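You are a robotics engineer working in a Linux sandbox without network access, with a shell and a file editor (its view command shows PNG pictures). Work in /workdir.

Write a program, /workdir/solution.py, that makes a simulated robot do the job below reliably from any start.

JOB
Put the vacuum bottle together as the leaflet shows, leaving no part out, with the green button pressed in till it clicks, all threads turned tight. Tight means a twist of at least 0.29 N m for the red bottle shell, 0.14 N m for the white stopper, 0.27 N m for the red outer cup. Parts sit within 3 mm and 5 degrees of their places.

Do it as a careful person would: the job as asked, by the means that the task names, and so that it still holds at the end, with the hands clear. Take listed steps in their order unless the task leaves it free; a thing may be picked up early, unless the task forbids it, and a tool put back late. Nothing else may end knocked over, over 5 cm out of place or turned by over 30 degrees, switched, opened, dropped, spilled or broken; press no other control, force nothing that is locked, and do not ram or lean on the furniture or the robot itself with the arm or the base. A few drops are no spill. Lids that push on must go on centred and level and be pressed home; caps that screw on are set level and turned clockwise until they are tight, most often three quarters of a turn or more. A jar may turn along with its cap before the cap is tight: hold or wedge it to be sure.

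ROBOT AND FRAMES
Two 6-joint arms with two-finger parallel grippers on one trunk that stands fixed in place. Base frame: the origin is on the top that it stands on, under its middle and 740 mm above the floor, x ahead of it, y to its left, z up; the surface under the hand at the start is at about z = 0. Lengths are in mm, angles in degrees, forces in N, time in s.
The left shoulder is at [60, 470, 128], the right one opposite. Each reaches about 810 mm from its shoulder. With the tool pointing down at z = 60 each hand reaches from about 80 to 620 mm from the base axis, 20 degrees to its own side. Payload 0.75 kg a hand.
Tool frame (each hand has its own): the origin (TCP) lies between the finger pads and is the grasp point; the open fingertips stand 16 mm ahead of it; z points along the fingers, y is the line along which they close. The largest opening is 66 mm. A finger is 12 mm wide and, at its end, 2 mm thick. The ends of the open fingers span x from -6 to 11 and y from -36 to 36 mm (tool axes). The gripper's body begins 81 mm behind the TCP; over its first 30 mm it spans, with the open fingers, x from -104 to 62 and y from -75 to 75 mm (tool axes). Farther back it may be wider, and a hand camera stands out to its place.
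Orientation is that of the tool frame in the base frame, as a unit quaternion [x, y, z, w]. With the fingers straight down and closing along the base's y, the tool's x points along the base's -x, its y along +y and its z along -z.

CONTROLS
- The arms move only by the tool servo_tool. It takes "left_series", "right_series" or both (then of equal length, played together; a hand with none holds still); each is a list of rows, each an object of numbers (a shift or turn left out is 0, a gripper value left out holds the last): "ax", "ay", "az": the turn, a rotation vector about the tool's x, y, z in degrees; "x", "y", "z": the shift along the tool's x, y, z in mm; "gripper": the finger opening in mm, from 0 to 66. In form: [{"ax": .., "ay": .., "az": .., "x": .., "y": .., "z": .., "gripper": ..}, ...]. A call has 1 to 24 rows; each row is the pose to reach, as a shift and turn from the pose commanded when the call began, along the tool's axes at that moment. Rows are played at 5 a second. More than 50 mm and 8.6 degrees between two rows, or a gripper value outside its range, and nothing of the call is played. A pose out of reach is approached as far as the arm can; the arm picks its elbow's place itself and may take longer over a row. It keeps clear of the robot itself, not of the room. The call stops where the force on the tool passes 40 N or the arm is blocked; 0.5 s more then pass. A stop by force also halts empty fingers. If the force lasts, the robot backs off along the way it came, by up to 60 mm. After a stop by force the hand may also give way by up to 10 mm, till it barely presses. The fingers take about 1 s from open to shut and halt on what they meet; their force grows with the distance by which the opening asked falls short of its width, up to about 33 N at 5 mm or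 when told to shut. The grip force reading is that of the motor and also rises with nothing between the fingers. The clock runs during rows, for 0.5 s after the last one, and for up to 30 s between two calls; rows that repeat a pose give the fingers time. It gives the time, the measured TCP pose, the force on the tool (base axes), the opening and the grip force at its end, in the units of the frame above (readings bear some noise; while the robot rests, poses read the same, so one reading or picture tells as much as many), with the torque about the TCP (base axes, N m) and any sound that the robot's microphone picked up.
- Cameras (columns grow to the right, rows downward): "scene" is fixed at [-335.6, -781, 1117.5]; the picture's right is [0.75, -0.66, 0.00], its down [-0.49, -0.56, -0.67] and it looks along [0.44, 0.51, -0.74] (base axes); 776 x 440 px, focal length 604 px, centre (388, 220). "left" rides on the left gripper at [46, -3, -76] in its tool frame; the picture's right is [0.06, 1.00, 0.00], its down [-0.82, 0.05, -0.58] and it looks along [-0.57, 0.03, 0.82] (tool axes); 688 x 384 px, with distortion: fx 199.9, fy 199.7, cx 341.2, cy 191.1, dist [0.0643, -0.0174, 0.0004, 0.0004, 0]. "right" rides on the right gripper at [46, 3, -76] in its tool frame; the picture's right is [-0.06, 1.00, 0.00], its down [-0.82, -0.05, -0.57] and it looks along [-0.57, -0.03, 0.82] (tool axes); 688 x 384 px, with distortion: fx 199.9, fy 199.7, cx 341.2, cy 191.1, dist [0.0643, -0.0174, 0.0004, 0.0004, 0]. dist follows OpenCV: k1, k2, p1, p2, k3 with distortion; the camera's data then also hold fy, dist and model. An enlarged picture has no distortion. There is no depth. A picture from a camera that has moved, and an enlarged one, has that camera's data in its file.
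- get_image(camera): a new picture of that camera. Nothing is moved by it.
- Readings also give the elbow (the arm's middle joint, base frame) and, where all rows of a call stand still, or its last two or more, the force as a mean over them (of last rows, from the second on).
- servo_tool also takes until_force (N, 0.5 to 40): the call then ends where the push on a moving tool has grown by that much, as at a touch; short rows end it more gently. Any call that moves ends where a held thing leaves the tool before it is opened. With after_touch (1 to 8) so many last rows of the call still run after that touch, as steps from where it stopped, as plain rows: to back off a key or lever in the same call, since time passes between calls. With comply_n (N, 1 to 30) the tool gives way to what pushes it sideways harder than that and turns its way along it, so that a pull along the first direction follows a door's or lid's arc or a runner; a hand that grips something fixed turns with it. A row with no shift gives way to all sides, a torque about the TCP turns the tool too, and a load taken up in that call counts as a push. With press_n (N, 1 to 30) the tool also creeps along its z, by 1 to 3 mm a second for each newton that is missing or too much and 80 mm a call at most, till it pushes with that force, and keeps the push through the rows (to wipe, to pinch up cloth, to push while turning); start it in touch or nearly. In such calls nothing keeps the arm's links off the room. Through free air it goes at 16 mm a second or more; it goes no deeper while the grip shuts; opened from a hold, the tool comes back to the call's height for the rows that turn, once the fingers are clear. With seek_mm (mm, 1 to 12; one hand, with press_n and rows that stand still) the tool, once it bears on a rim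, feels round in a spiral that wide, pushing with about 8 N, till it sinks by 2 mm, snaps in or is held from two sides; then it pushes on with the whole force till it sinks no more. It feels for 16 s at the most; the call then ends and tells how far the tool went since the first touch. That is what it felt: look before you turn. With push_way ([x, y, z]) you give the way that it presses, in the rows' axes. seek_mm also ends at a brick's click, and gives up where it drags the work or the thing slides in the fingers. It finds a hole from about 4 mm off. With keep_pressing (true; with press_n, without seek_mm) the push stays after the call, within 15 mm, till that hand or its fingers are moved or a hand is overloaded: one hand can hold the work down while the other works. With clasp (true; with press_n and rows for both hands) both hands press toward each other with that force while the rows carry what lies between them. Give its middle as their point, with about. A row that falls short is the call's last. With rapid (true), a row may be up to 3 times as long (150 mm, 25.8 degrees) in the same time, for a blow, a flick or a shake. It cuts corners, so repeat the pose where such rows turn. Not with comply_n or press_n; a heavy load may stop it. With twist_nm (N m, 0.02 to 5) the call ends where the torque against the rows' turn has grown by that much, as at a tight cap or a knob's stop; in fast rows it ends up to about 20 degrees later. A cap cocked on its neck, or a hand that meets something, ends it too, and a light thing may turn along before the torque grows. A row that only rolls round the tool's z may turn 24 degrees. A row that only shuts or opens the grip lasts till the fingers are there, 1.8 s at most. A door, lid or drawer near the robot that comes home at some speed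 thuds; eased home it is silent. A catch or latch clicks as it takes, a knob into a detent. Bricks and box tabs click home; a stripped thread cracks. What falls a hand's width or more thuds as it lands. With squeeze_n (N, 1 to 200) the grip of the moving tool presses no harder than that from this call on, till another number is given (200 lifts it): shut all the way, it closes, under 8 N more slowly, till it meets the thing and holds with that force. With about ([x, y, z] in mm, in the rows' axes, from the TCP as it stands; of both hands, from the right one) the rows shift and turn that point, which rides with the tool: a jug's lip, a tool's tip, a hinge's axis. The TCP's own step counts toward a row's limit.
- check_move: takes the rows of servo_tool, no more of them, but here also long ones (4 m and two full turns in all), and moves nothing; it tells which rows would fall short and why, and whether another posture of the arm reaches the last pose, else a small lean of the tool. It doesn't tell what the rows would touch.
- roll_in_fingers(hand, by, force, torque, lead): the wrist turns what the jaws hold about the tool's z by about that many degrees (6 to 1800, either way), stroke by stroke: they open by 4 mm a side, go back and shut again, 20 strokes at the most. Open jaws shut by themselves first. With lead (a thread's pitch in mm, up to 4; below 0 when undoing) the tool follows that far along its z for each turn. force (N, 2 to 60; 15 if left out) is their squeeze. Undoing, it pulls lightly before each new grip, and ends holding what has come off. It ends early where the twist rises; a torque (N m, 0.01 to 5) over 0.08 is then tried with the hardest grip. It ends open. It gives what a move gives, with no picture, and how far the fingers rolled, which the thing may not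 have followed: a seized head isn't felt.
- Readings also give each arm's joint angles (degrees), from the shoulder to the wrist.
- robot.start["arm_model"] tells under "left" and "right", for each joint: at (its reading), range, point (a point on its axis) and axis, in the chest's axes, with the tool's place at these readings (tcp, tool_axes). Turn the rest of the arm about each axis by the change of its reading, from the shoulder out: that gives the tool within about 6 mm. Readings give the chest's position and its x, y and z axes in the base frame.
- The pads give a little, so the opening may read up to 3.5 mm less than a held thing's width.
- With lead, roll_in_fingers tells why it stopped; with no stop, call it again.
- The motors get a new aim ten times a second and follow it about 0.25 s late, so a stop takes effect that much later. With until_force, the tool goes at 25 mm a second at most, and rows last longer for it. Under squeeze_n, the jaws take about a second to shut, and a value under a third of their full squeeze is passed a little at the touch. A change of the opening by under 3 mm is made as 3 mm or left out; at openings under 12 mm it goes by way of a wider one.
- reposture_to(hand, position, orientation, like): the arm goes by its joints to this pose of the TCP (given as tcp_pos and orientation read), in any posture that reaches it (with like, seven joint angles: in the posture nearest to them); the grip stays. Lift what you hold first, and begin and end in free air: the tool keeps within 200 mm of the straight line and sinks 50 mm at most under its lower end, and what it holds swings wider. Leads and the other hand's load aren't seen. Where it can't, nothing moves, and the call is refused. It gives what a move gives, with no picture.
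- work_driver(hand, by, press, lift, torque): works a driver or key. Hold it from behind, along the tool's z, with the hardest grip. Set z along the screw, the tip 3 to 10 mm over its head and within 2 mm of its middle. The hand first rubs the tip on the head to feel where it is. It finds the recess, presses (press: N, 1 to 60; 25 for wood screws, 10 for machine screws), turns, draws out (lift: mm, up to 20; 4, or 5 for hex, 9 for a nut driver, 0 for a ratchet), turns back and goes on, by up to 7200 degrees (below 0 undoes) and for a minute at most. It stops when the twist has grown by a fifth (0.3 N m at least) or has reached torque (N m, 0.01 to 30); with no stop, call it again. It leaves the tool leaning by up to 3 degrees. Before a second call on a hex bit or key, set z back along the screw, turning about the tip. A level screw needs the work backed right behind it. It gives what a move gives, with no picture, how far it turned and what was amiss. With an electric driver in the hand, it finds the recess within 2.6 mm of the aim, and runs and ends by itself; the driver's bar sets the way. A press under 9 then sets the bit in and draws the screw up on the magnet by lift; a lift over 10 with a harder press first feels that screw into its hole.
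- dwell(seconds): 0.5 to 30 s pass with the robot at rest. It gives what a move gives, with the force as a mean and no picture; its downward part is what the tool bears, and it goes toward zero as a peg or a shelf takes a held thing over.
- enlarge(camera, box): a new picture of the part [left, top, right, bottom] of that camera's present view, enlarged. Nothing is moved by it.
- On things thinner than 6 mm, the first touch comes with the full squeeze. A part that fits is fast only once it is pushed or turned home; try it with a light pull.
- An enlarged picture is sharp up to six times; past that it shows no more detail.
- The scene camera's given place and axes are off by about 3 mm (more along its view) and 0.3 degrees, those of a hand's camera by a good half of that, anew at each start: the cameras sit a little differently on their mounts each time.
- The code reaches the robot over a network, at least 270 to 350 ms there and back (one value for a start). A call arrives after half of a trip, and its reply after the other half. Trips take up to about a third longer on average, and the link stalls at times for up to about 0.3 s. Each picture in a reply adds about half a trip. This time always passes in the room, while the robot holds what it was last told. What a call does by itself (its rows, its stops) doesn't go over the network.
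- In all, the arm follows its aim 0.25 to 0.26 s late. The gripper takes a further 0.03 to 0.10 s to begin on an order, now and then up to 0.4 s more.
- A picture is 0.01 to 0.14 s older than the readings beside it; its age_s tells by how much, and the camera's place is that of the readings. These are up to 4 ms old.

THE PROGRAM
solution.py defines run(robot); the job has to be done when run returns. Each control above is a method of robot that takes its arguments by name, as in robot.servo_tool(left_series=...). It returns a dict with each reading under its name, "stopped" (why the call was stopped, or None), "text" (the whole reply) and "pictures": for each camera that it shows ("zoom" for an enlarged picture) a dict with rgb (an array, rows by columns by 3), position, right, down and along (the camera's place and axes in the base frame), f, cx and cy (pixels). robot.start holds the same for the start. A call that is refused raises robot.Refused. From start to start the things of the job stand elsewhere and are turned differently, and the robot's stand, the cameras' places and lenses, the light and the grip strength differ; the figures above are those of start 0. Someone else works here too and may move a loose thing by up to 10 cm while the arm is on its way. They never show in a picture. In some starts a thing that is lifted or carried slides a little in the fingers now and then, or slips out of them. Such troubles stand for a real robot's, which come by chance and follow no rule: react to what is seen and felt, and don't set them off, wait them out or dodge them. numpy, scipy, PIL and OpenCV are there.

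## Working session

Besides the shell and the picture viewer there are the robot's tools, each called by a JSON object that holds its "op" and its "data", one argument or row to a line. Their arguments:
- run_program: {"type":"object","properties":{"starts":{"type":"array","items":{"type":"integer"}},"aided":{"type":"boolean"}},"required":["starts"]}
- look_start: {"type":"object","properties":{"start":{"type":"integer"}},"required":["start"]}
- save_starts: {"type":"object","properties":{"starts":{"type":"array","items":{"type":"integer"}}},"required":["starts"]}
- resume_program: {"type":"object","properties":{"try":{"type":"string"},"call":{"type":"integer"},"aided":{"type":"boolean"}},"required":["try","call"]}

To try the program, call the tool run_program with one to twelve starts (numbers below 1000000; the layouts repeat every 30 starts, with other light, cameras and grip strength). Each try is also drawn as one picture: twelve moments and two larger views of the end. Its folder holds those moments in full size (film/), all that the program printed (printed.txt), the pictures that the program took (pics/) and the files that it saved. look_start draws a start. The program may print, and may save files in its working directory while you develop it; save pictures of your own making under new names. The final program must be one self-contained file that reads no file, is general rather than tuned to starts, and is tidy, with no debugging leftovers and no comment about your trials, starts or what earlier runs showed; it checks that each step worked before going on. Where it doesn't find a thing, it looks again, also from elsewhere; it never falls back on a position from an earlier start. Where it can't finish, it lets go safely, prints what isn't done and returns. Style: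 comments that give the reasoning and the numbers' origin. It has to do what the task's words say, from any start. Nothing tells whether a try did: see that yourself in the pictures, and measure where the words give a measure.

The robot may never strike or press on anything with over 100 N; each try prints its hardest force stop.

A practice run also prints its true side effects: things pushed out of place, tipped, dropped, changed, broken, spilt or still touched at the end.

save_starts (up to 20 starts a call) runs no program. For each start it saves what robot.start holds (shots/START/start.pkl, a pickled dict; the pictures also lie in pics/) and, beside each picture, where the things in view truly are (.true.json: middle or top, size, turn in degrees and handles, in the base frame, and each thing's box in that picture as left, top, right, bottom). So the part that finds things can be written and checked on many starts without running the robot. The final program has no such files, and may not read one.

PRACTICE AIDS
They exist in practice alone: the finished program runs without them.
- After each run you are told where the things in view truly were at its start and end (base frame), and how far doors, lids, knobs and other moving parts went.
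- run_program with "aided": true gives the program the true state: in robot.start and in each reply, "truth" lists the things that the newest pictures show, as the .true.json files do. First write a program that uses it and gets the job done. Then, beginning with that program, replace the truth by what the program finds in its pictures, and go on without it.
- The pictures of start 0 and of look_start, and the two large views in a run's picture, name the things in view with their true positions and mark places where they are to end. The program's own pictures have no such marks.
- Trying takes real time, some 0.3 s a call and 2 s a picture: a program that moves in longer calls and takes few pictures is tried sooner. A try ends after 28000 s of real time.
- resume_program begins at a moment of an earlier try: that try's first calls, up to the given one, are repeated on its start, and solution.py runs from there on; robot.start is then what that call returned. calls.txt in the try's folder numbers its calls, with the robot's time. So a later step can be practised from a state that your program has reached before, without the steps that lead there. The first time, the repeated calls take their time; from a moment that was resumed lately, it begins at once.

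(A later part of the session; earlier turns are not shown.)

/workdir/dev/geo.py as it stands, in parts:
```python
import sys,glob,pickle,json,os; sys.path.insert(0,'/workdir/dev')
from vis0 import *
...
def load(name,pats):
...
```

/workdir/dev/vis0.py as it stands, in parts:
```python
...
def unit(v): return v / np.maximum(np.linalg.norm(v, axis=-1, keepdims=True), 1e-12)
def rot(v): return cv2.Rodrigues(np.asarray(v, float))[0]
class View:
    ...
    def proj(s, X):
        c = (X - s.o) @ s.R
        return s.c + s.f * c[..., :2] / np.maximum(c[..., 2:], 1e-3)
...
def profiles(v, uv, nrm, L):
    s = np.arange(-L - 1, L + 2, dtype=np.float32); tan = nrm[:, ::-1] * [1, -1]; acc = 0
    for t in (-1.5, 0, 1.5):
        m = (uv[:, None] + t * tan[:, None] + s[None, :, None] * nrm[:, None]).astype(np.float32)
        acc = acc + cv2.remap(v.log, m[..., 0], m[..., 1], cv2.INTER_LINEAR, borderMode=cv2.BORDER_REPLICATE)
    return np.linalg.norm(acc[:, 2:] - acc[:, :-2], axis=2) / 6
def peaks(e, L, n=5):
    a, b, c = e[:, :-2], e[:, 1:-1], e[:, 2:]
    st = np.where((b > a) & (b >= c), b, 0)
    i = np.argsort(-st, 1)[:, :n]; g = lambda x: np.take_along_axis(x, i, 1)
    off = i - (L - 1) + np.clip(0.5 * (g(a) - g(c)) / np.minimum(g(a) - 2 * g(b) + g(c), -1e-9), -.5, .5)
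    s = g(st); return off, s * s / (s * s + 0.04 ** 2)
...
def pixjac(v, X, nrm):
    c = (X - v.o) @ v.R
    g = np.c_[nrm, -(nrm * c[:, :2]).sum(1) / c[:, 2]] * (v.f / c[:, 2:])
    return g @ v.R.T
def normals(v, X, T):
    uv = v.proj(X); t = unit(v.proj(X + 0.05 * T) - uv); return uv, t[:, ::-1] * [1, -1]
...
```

View /tmp/a.png

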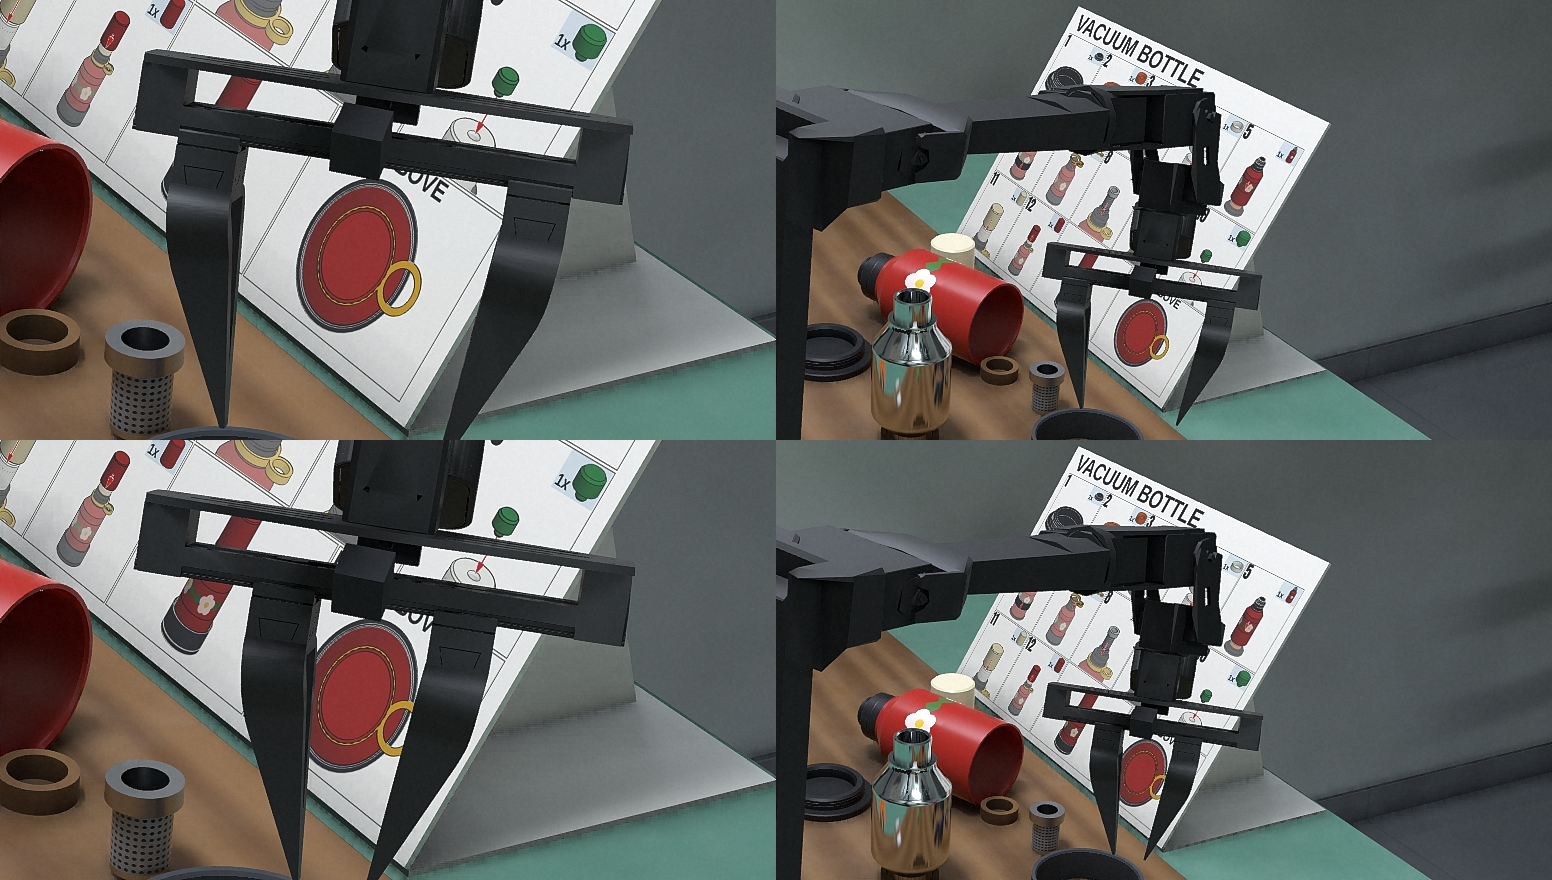

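View /tmp/b.png

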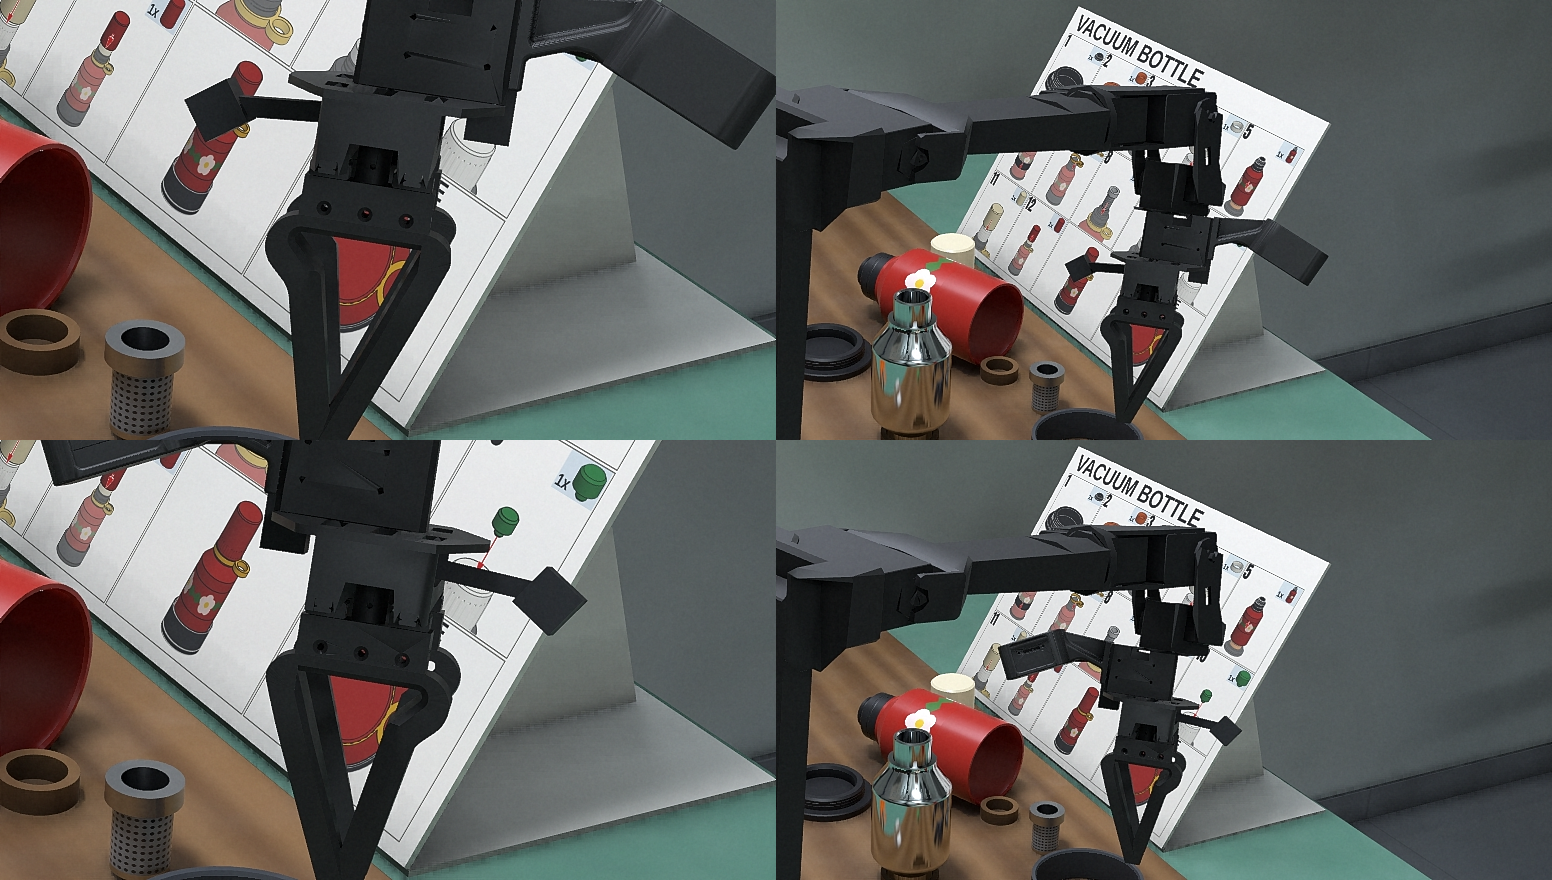

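View /tmp/c.png

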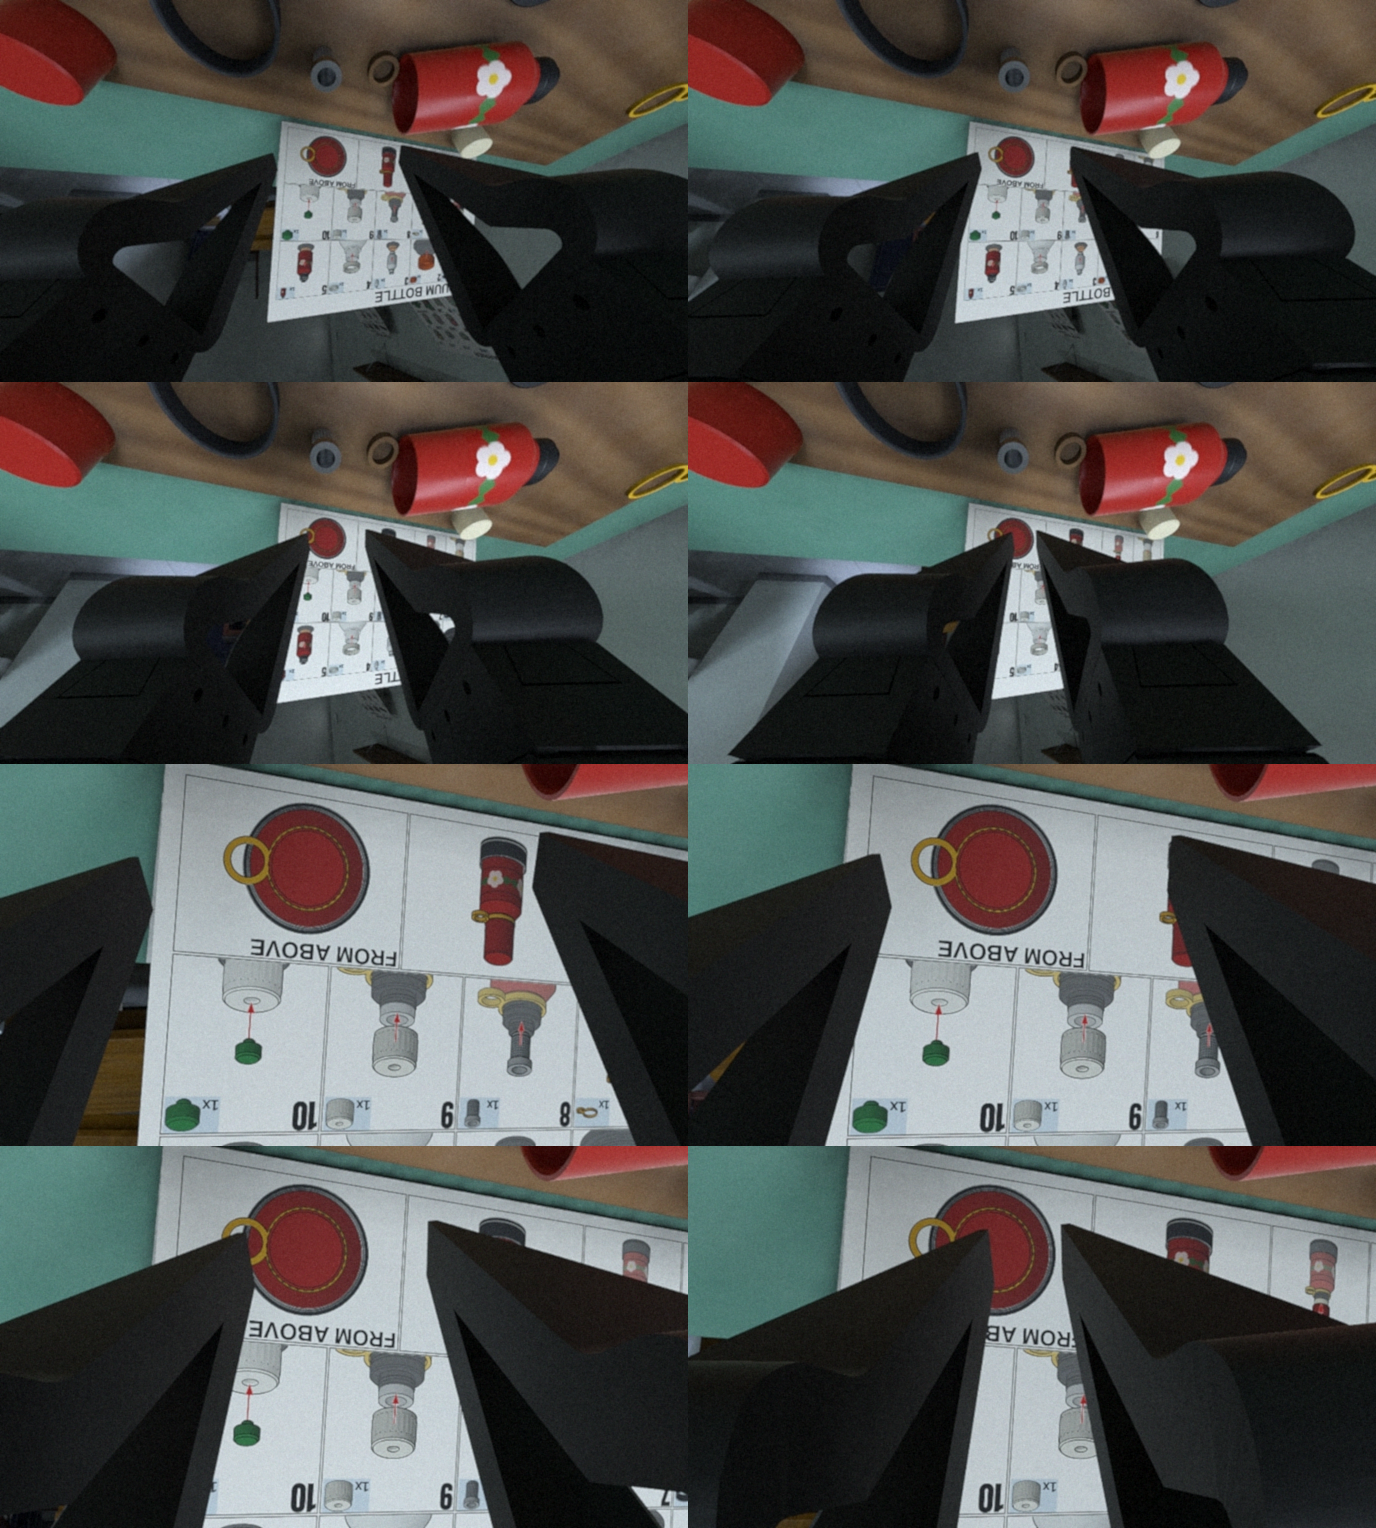

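```bash
cd /workdir; cat > /tmp/grid.py <<'E'
import sys,pickle; sys.path.insert(0,'/workdir/dev')
from vis0 import *
ims=[]
for name,ax,off in (('g0_66_far',1,0),('g1_66_far',0,0),('g0_20_near',1,0),('g2_66_near',0,-33)):
    d=pickle.load(open(f'runs/009_start13/{name}.pkl','rb'));v=View(d['pic']);r=d['last']
    p=np.array(r['right_tcp_pos']);R=Rot.from_quat(r['right_orientation']).as_matrix()
    oc=R.T@(v.o-p);print(name,oc)
    s=3.0 if 'far' in name else 5
    W,H=780,780
    u,w=np.meshgrid((np.arange(W)-W/2)/s,(np.arange(H)-H+ (40*s if 'far' in name else 30*s))/s)
    X=np.zeros((H,W,3));X[...,ax]=u;X[...,2]=w;X[...,1-ax]=abs(off)*np.sign(oc[1-ax])
    m=v.proj(p+X@R.T).astype(np.float32)
    im=cv2.remap((255*(v.rgb/255.)**.5).astype(np.uint8),m[...,0],m[...,1],cv2.INTER_CUBIC)
    st=20 if 'far' in name else 10
    for k in range(-300,300,st):
        x=int(W/2+k*s);y=int(k*s+H-(40*s if 'far' in name else 30*s))
        ov=im.copy();cv2.line(ov,(x,0),(x,H),(0,255,255),1);cv2.line(ov,(0,y),(W,y),(0,255,255),1);im=cv2.addWeighted(ov,.4 if k else 1,im,.6 if k else 0,0)
        cv2.putText(im,str(k),(x+1,12),0,.4,(255,255,0));cv2.putText(im,str(k),(0,y-2),0,.4,(255,255,0))
    ims.append(im)
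cv2.imwrite('/tmp/a.png',np.vstack([np.hstack(ims[:2]),np.hstack(ims[2:])])[...,::-1])
E
python3 /tmp/grid.py
```

```text
g0_66_far [1065.53879867    4.75789526  -74.73266333]
g1_66_far [   16.79811101 -1063.68624302   -70.70487869]
g0_20_near [1064.88572131    6.47422542  -74.7949527 ]
g2_66_near [-5.64175786e-01  1.06301234e+03 -7.09847183e+01]
```

View /tmp/a.png

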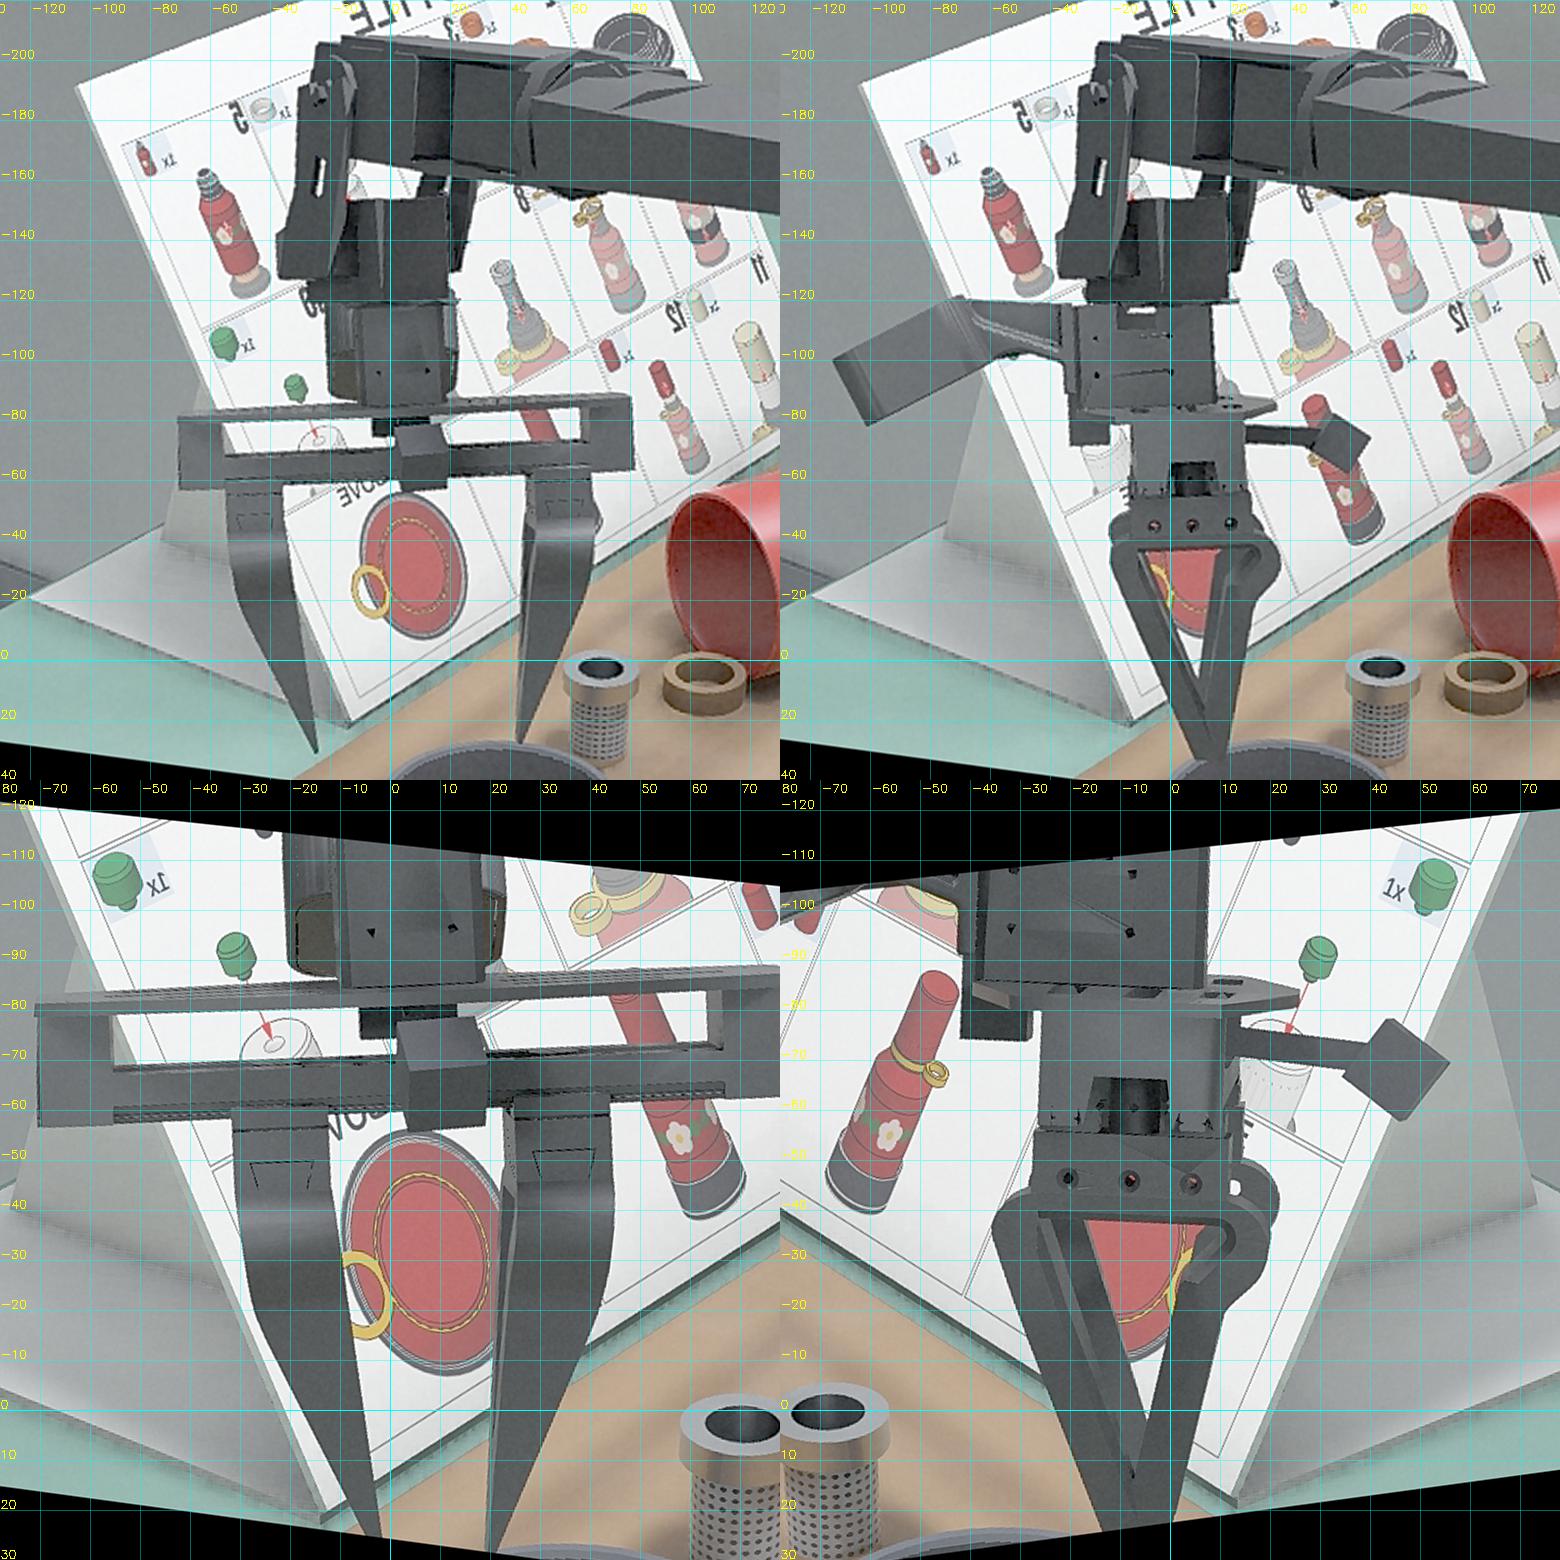

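```bash
cd /workdir; cat > dev/fing.py <<'E'
import sys,pickle; sys.path.insert(0,'/workdir/dev')
from vis0 import *
from scipy.optimize import least_squares
np.set_printoptions(precision=2, suppress=True, linewidth=200)
def tv(p,r,h):
    v=View(p);P=np.array(r[h+'_tcp_pos']);R=Rot.from_quat(r[h+'_orientation']).as_matrix()
    v.o=R.T@(v.o-P);v.R=R.T@v.R;v.wd=r[h+'_width'];v.hand=h;return v
V=[]
for h in('left','right'):
    for w in(66,48,30,12):
        for z in('z',''):
            d=pickle.load(open(f'runs/009_start13/f{h[0]}{z}{w}.pkl','rb'));v=tv(d['pic'],d['last'],h);v.key=h;V.append(v)
            if w==66 or z: print(h,w,z,v.wd,v.o,v.R.T.ravel().round(4)*100,v.f,v.c,v.w,v.h)
for s in range(30):
    r=pickle.load(open(f'shots/{s}/start.pkl','rb'))
    for h in('left','right'):
        p=dict(r['pictures'][h])
        K=np.array([[p['f'],0,p['cx']-.5],[0,p['fy'],p['cy']-.5],[0,0,1]]);K2=np.array([[400,0,343.5],[0,400,191.5],[0,0,1.]])
        m=cv2.initUndistortRectifyMap(K,np.array(p['dist']),None,K2,(688,384),cv2.CV_32FC1)
        p.update(rgb=cv2.remap(p['rgb'],*m,cv2.INTER_CUBIC),f=400,cx=344,cy=192)
        v=tv(p,r,h);v.key=(s,h);V.append(v)
print(np.std([v.o for v in V[16::2]],0),np.mean([v.o for v in V[16::2]],0),np.mean([v.o for v in V[17::2]],0))
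# vertices: E outer edge, A' tip outer, A tip inner +x, B tip inner -x, D inner base
G=np.array([[20,19,-30],[8.5,1.2,16],[8.5,0,16],[-1.5,0,16],[-20,5,-35.]])
SEG=[(0,1),(2,3),(3,4)]
def pts(G,v):
    X=[];T=[];W=[]
    for sg in(1,-1):
        for a,b in SEG:
            n=6 if a==2 else 16;u=(np.arange(n)+.7)/(n+.4)
            Q=G*[1,sg,1]+[0,sg*v.wd/2,0]
            X.append(Q[a]+u[:,None]*(Q[b]-Q[a]));T.append(np.tile(unit(Q[b]-Q[a]),(n,1)))
            w=np.zeros((n,5,3));w[:,a]=(1-u)[:,None]*[1,sg,1];w[:,b]=u[:,None]*[1,sg,1];W.append(w)
    return map(np.concatenate,(X,T,W))
keys=list(dict.fromkeys(v.key for v in V));M={k:np.zeros(6) for k in keys};G0=G.copy()
for v in V: v.o0,v.R0=v.o.copy(),v.R.copy()
pr=np.array([1.5]*3+[.003]*3)**-2
for s in(10,8,6,5,4,3,3,2,2,1.5,1.5,1,1,1,1):
    N=15+6*len(keys);H=np.zeros((N,N));g=np.zeros(N);q=[]
    pg=np.full((5,3),5.**-2);pg[0,2]=pg[4,2]=1e4;pg[1,2]=pg[2,2]=pg[3,2]=4;pg[2,1]=pg[3,1]=4
    H[:15,:15]=np.diag(pg.ravel());g[:15]=(pg*(G0-G)).ravel()
    for i,k in enumerate(keys): j=15+6*i;H[j:j+6,j:j+6]+=np.diag(pr);g[j:j+6]-=pr*M[k]
    for v in V:
        m=M[v.key];v.o=v.o0+m[:3];v.R=rot(m[3:])@v.R0
        X,T,W=pts(G,v);uv,n=normals(v,X,T);k=(uv[:,1]<v.h-3)&(uv[:,0]>3)&(uv[:,0]<v.w-3);X,T,W,uv,n=X[k],T[k],W[k],uv[k],n[k]
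        sp=max(s*v.f/600,.7);L=int(3*sp+3);off,wt=peaks(profiles(v,uv,n,L),L)
        w=wt*np.exp(-.5*(off/sp)**2);tot=w.sum(1);mm=(w*off).sum(1)/(tot+1e-9);c=tot/(tot+.3)/sp**2
        gp=pixjac(v,X,n);J=np.zeros((len(X),N));J[:,:15]=(W*gp[:,None]).reshape(len(X),15);j=15+6*keys.index(v.key)
        J[:,j:j+3]=-gp;J[:,j+3:j+6]=-np.cross(X-v.o,gp);H+=(J*c[:,None]).T@J;g+=J.T@(c*mm);q.append(w.max(1).mean())
    d=np.linalg.solve(H,g);G=G+d[:15].reshape(5,3)
    for i,k in enumerate(keys): M[k]=M[k]+d[15+6*i:21+6*i]
print(G,np.array(q));A=np.array(list(M.values()));print(A[:2],A.mean(0),A.std(0)*[1,1,1,57,57,57])
ims=[]
for v in V[0:16:4]+V[1:16:8]+V[20:22]:
    X,T,W=pts(G,v);im=(255*(v.rgb/255.)**.6).astype(np.uint8)
    for u in v.proj(X): cv2.circle(im,tuple((u*16).astype(int)),20,(0,255,255),-1,cv2.LINE_AA,4)
    ims.append(cv2.resize(im,(688,384)))
cv2.imwrite('/tmp/a.png',np.vstack([np.hstack(ims[i:i+2]) for i in range(0,8,2)])[...,::-1])
E
python3 dev/fing.py
```

```text
left 66 z 66.1 [ 46.06  -2.88 -75.41] [  6.19  99.81  -0.2  -81.58   4.94 -57.62 -57.5    3.73  81.73] 600.1 [344.3 211.5] 688 382
left 66  66.1 [ 46.06  -2.88 -75.41] [  6.19  99.81  -0.2  -81.58   4.94 -57.62 -57.5    3.73  81.73] 190.4 [338.2 190.2] 688 382
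left 48 z 47.9 [ 46.06  -2.88 -75.41] [  6.18  99.81  -0.21 -81.6    4.93 -57.6  -57.48   3.73  81.75] 600.1 [344.3 211.5] 688 382
left 30 z 30.1 [ 45.94  -2.92 -75.36] [  6.18  99.81  -0.21 -81.61   4.93 -57.58 -57.46   3.73  81.76] 600.1 [344.3 211.5] 688 382
left 12 z 11.9 [ 46.02  -2.88 -75.5 ] [  6.17  99.81  -0.22 -81.62   4.92 -57.56 -57.44   3.73  81.77] 600.1 [344.3 211.5] 688 382
right 66 z 66.1 [ 47.13   2.29 -75.67] [ -6.03  99.82  -0.03 -81.6   -4.95 -57.6  -57.49  -3.45  81.75] 600.1 [344.3 211.5] 688 382
right 66  66.1 [ 47.13   2.29 -75.67] [ -6.03  99.82  -0.03 -81.6   -4.95 -57.6  -57.49  -3.45  81.75] 190.4 [338.2 190.2] 688 382
right 48 z 47.9 [ 47.26   1.98 -75.76] [ -5.9   99.83  -0.28 -81.55  -4.98 -57.65 -57.57  -3.18  81.71] 600.1 [344.3 211.5] 688 382
right 30 z 30.1 [ 47.18   2.25 -75.29] [ -5.88  99.83  -0.03 -81.65  -4.83 -57.54 -57.44  -3.36  81.79] 600.1 [344.3 211.5] 688 382
right 12 z 11.9 [ 47.1    2.11 -75.36] [ -5.95  99.82  -0.13 -81.66  -4.94 -57.51 -57.41  -3.32  81.81] 600.1 [344.3 211.5] 688 382
[0.14 0.15 0.16] [ 45.97  -3.04 -75.4 ] [ 47.33   2.19 -75.64]
[[ 17.83  22.75 -30.  ]
 [  8.58   2.62  16.01]
 [  8.13   0.09  16.21]
 [ -0.95   0.02  16.09]
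 [-19.45   5.21 -35.  ]] [0.82 0.88 0.85 0.9  0.78 0.89 0.93 0.83 0.82 0.71 0.85 0.64 0.69 0.81 0.88 0.68 0.88 0.55 0.78 0.95 0.51 0.89 0.88 0.84 0.94 0.95 0.93 0.86 0.84 0.91 0.93 0.8  0.92 0.92 0.91 0.94 0.84 0.83 0.92
 0.91 0.3  0.89 0.93 0.77 0.88 0.89 0.54 0.91 0.93 0.87 0.95 0.91 0.91 0.87 0.89 0.95 0.92 0.84 0.9  0.91 0.37 0.93 0.94 0.41 0.88 0.91 0.93 0.93 0.94 0.89 0.91 0.83 0.86 0.91 0.94 0.94]
[[ 2.48 -0.22 -1.89 -0.    0.   -0.  ]
 [ 0.32  1.89 -1.29  0.    0.    0.  ]] [ 0.    0.43 -0.05 -0.   -0.    0.  ] [1.46 0.98 1.8  0.12 0.09 0.11]
```

View /tmp/a.png

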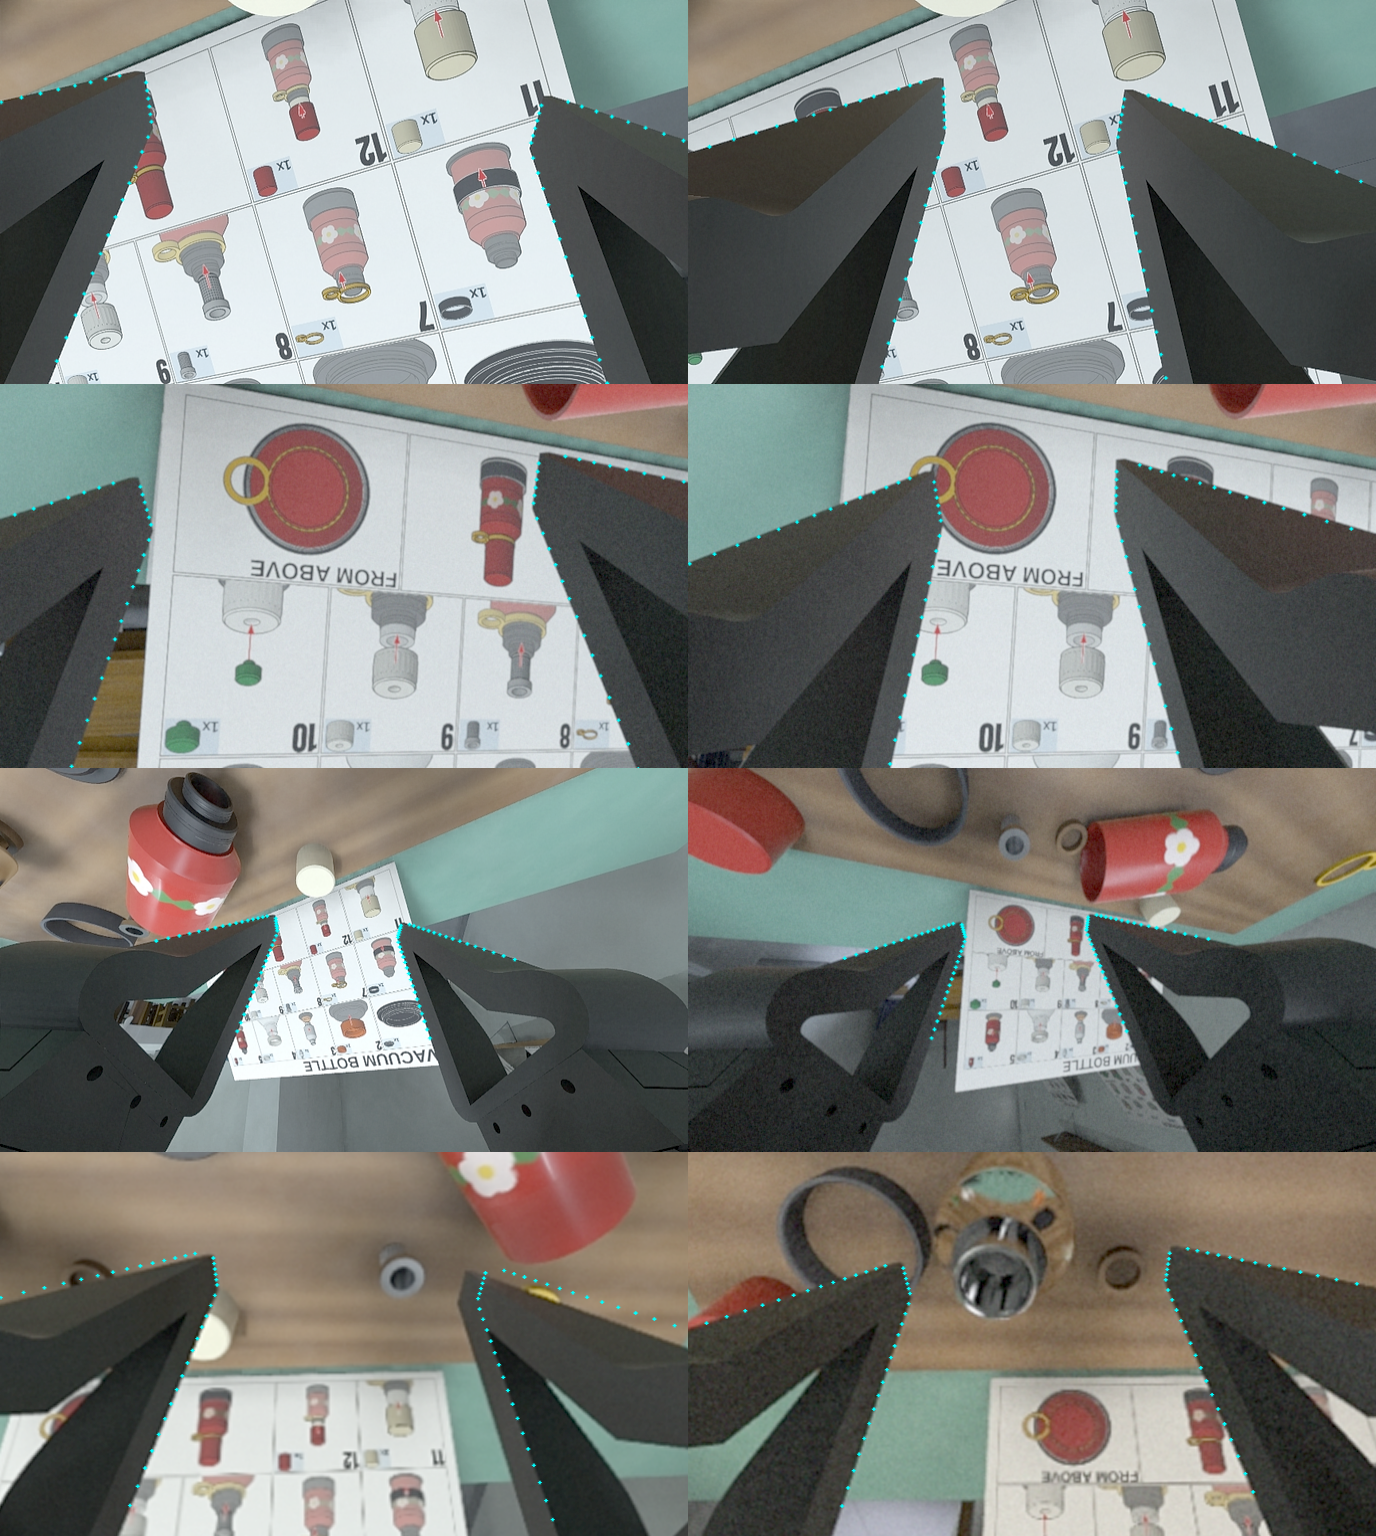

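```bash
cd /workdir
ls runs/008_start7 runs/003_start0 runs/004_start12 | head -60; python3 - <<'E'
import pickle,glob
for f in glob.glob('runs/00[348]*/*.pkl'):
    d=pickle.load(open(f,'rb'))
    if isinstance(d,list): print(f,len(d),d[0].keys() if isinstance(d[0],dict) else type(d[0]))
E
```

```text
runs/003_start0:
calls.txt
film
film.png
l_leaf.png
leaf_a.png
leaf_all.png
leaf_b.png
leaf_c.png
p_a.png
p_b.png
p_c.png
pics
printed.txt
r_leaf.png
solution.py

runs/004_start12:
calls.txt
film
film.png
pics
printed.txt
scene.pkl
scene.png
solution.py
z_bottle_foot.pkl
z_bottle_foot.png
z_bottle_liner.pkl
z_bottle_liner.png
z_cream_inner_cup.pkl
z_cream_inner_cup.png
z_green_pouring_button.pkl
z_green_pouring_button.png
z_grey_bumper_ring.pkl
z_grey_bumper_ring.png
z_orange_cushion.pkl
z_orange_cushion.png
z_red_bottle_shell.pkl
z_red_bottle_shell.png
z_red_outer_cup.pkl
z_red_outer_cup.png
z_tea_strainer.pkl
z_tea_strainer.png
z_white_gasket.pkl
z_white_gasket.png
z_white_stopper.pkl
z_white_stopper.png
z_yellow_carrying_ring.pkl
z_yellow_carrying_ring.png

runs/008_start7:
calls.txt
end.pkl
end.png
film
film.png
fing0.pkl
fing0.png
fing25.pkl
runs/008_start7/fr.pkl 50 <class 'tuple'>
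```

```bash
cd /workdir; ls runs/008_start7; sed -n '/^def run/,$p' runs/008_start7/solution.py; python3 - <<'E'
import pickle,glob
d=pickle.load(open('runs/008_start7/fr.pkl','rb'));print(d[0])
d=pickle.load(open('runs/009_start13/frz48.pkl','rb'));print({k:v for k,v in d['pic'].items() if k!='rgb'}); print(d['last']['text'])
E
ls runs/009_start13/pics | head; head -c 900 runs/009_start13/calls.txt
```

```text
calls.txt
end.pkl
end.png
film
film.png
fing0.pkl
fing0.png
fing25.pkl
fing25.png
fing45.pkl
fing45.png
fing66.pkl
fing66.png
fingz0.pkl
fingz0.png
fingz25.pkl
fingz25.png
fingz45.pkl
fingz45.png
fingz66.pkl
fingz66.png
fr.pkl
in.pkl
in.png
in2.pkl
in2.png
pics
printed.txt
solution.py
def run(robot):
    b=JBot(robot)
    T={t['name']:t for t in robot.start['truth']}
    y0=T['bottle foot']['centre'][1]
    b.jmove({'right':np.array([10,-20,90,0,100,0.])})
    h='left';L=[]
    def qm():
        p,R=b.pose(h);return ik(h,p,R)
    def rec(tag): L.append((tag,b.q[h].copy(),qm(),qread(h,b.last),b.last[h+'_force'],b.last[h+'_wrist_torque'],b.last['time'],b.pose(h)[0]))
    def series(qs):
        p0,R0=fk(h,b.q[h]);rows=[]
        for q in qs:
            p,R=fk(h,q);rows.append(dict(zip(('x','y','z','ax','ay','az'),map(float,np.r_[R0.T@(p-p0),Rot.from_matrix(R0.T@R).as_rotvec(degrees=True)]))))
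        b.last=robot.servo_tool(**{h+'_series':rows});b.q[h]=qs[-1].copy()
    q0=ik(h,np.array([308,y0+20,200.]),Rz(-60)@Ry(-20)@DOWN)
    b.jmove({h:q0});rec('arrive')
    for i in range(3):
        b.last=robot.dwell(seconds=2);rec('dwell')
    u=np.array([1,1,-1,1,1,1.])
    for k in list(range(1,8))+list(range(6,-8,-1))+list(range(-6,1)):
        series([q0+0.25*k*u]);rec('step%d'%k)
    rng=np.random.default_rng(0)
    for amps,rep in(([1.5,-1.2,.9,-.6,.3],2),([1.2,-1,.8,-.6,.4,-.2],1),([1.2,-1,.85,-.7,.55,-.4,.25,-.1],2)):
        for t in range(4):
            series([q0+rng.choice([-1,1],6)*1.5]*3)
            series([q0+a*u for a in amps for _ in range(rep)]+[q0]*2);rec('dither%d'%len(amps))
    for t in range(6):
        s=rng.choice([-1,1],6);series([q0+s*1.5]*3);series([q0+s*1.5*(1-i/8) for i in range(1,9)]);rec('slow'+''.join('+' if x>0 else '-' for x in s))
    pickle.dump(L,open('fr.pkl','wb'))
    b.jmove({h:ik(h,np.array([300,y0+150,260.]),Ry(-30)@DOWN)})
    for w in (66,45,25,0):
        b.jmove({h:b.q[h]},hold=6,grip=w);b.zoom(h,[0,0,688,384],f'fing{w}');b.zoom(h,[226,120,456,248],f'fingz{w}')
        print(w,b.last[h+'_width'],b.last[h+'_finger_force'])
    b.go(h,[308,y0+5,80],Rz(0)@DOWN,grip=0)
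    b.go(h,[308,y0+5,42],Rz(0)@DOWN,nmin=6,hold=3);b.zoom(h,[170,0,510,190],'in')
    b.go(h,[308,y0+5,32],Rz(0)@DOWN,nmin=6,hold=3);b.zoom(h,[170,0,510,190],'in2')
    for dy in(25,45,65):
        r=b.go(h,[308,y0+dy,32],Rz(0)@DOWN,nmin=8,hold=2);print(r['left_tcp_pos'],r['left_force'],r['stopped'])
        if r['stopped']: break
    b.img('scene','end')
('arrive', array([-57.12254661,   6.96656692,  88.92843205,  -1.09334152,
        64.13231746,   3.18125313]), array([-56.91200473,   7.73418983,  88.66155949,  -0.86831526,
        64.29330682,   2.64835177]), array([-56.9,   7.8,  88.6,  -0.8,  64.4,   2.6]), [2.5, -2.3, 1.4], [0.02, 0.07, 0.03], 5.0, array([310.8,  80.1, 195.3]))
{'position': array([ 359.2, -208.3,  248.1]), 'right': array([-0.3734,  0.9272,  0.0277]), 'down': array([0.479 , 0.1671, 0.8617]), 'along': array([ 0.7944,  0.3351, -0.5066]), 'f': 600.1, 'cx': 344.8, 'cy': 212.0, 'age_s': 0.048}
time: 57.3
left_tcp_pos: [330.1, 471.2, 334.2]
left_orientation: [-0.001, 0.996, -0.01, 0.086]
left_force: [2.1, -0.8, 0.9]
left_mean force: [1.83, -0.28, 1.6]
left_wrist_torque: [-0.02, -0.05, 0.01]
left_width: 11.9
left_finger_force: 0.0
left_joint angles: [-1.2, -20.1, 0.0, 90.5, 1.3, 99.7, -0.9]
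left_elbow: [12.8, 469.0, 430.2]
right_tcp_pos: [427.4, -178.7, 198.6]
right_orientation: [-0.211, 0.954, 0.046, 0.206]
right_force: [-3.4, -2.8, -2.0]
right_mean force: [-2.6, -2.47, -1.19]
right_wrist_torque: [-0.02, 0.03, 0.0]
right_width: 47.9
right_finger_force: 0.1
right_joint angles: [41.2, 6.2, 0.0, 91.4, -7.6, 59.1, 18.7]
right_elbow: [129.2, -410.0, 420.0]
right joints allow a turn about the tool's z of: [150.0, -190.0]
chest position: [0.1, 0.0, 128.1]
chest axes: [[1.0, 0.0, 0.0], [0.0, 1.0, 0.0], [0.0, 0.0, 1.0]]
000_left.json
000_left.png
000_right.json
000_right.png
000_scene.json
000_scene.png
004_zoom.json
004_zoom.png
005_zoom.json
005_zoom.png
1 2.5 s servo_tool
2 6.0 s servo_tool
3 6.3 s enlarge
4 7.0 s enlarge
5 10.0 s servo_tool
6 10.3 s enlarge
7 11.0 s enlarge
8 15.6 s servo_tool
9 16.0 s enlarge
10 16.6 s enlarge
11 22.7 s servo_tool
12 25.3 s servo_tool
13 25.7 s enlarge
14 26.4 s enlarge
15 29.4 s servo_tool
16 31.6 s servo_tool
17 32.0 s enlarge
18 32.6 s enlarge
19 35.4 s servo_tool
20 35.7 s enlarge
21 36.4 s enlarge
22 39.1 s servo_tool
23 39.5 s enlarge
24 40.1 s enlarge
25 42.9 s servo_tool
26 43.2 s enlarge
27 43.9 s enlarge
28 46.8 s servo_tool
29 51.3 s servo_tool
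30 53.5 s servo_tool
31 53.9 s enlarge
32 54.5 s enlarge
33 57.3 s servo_tool
34 57.7 s enlarge
35 58.3 s enlarge
36 61.1 s servo_tool
37 61.5 s enlarge
38 62.1 s enlarge
39 64.9 s servo_tool
40 65.2 s enlarge
41 65.9 s enlarge
42 69.0 s servo_tool
```

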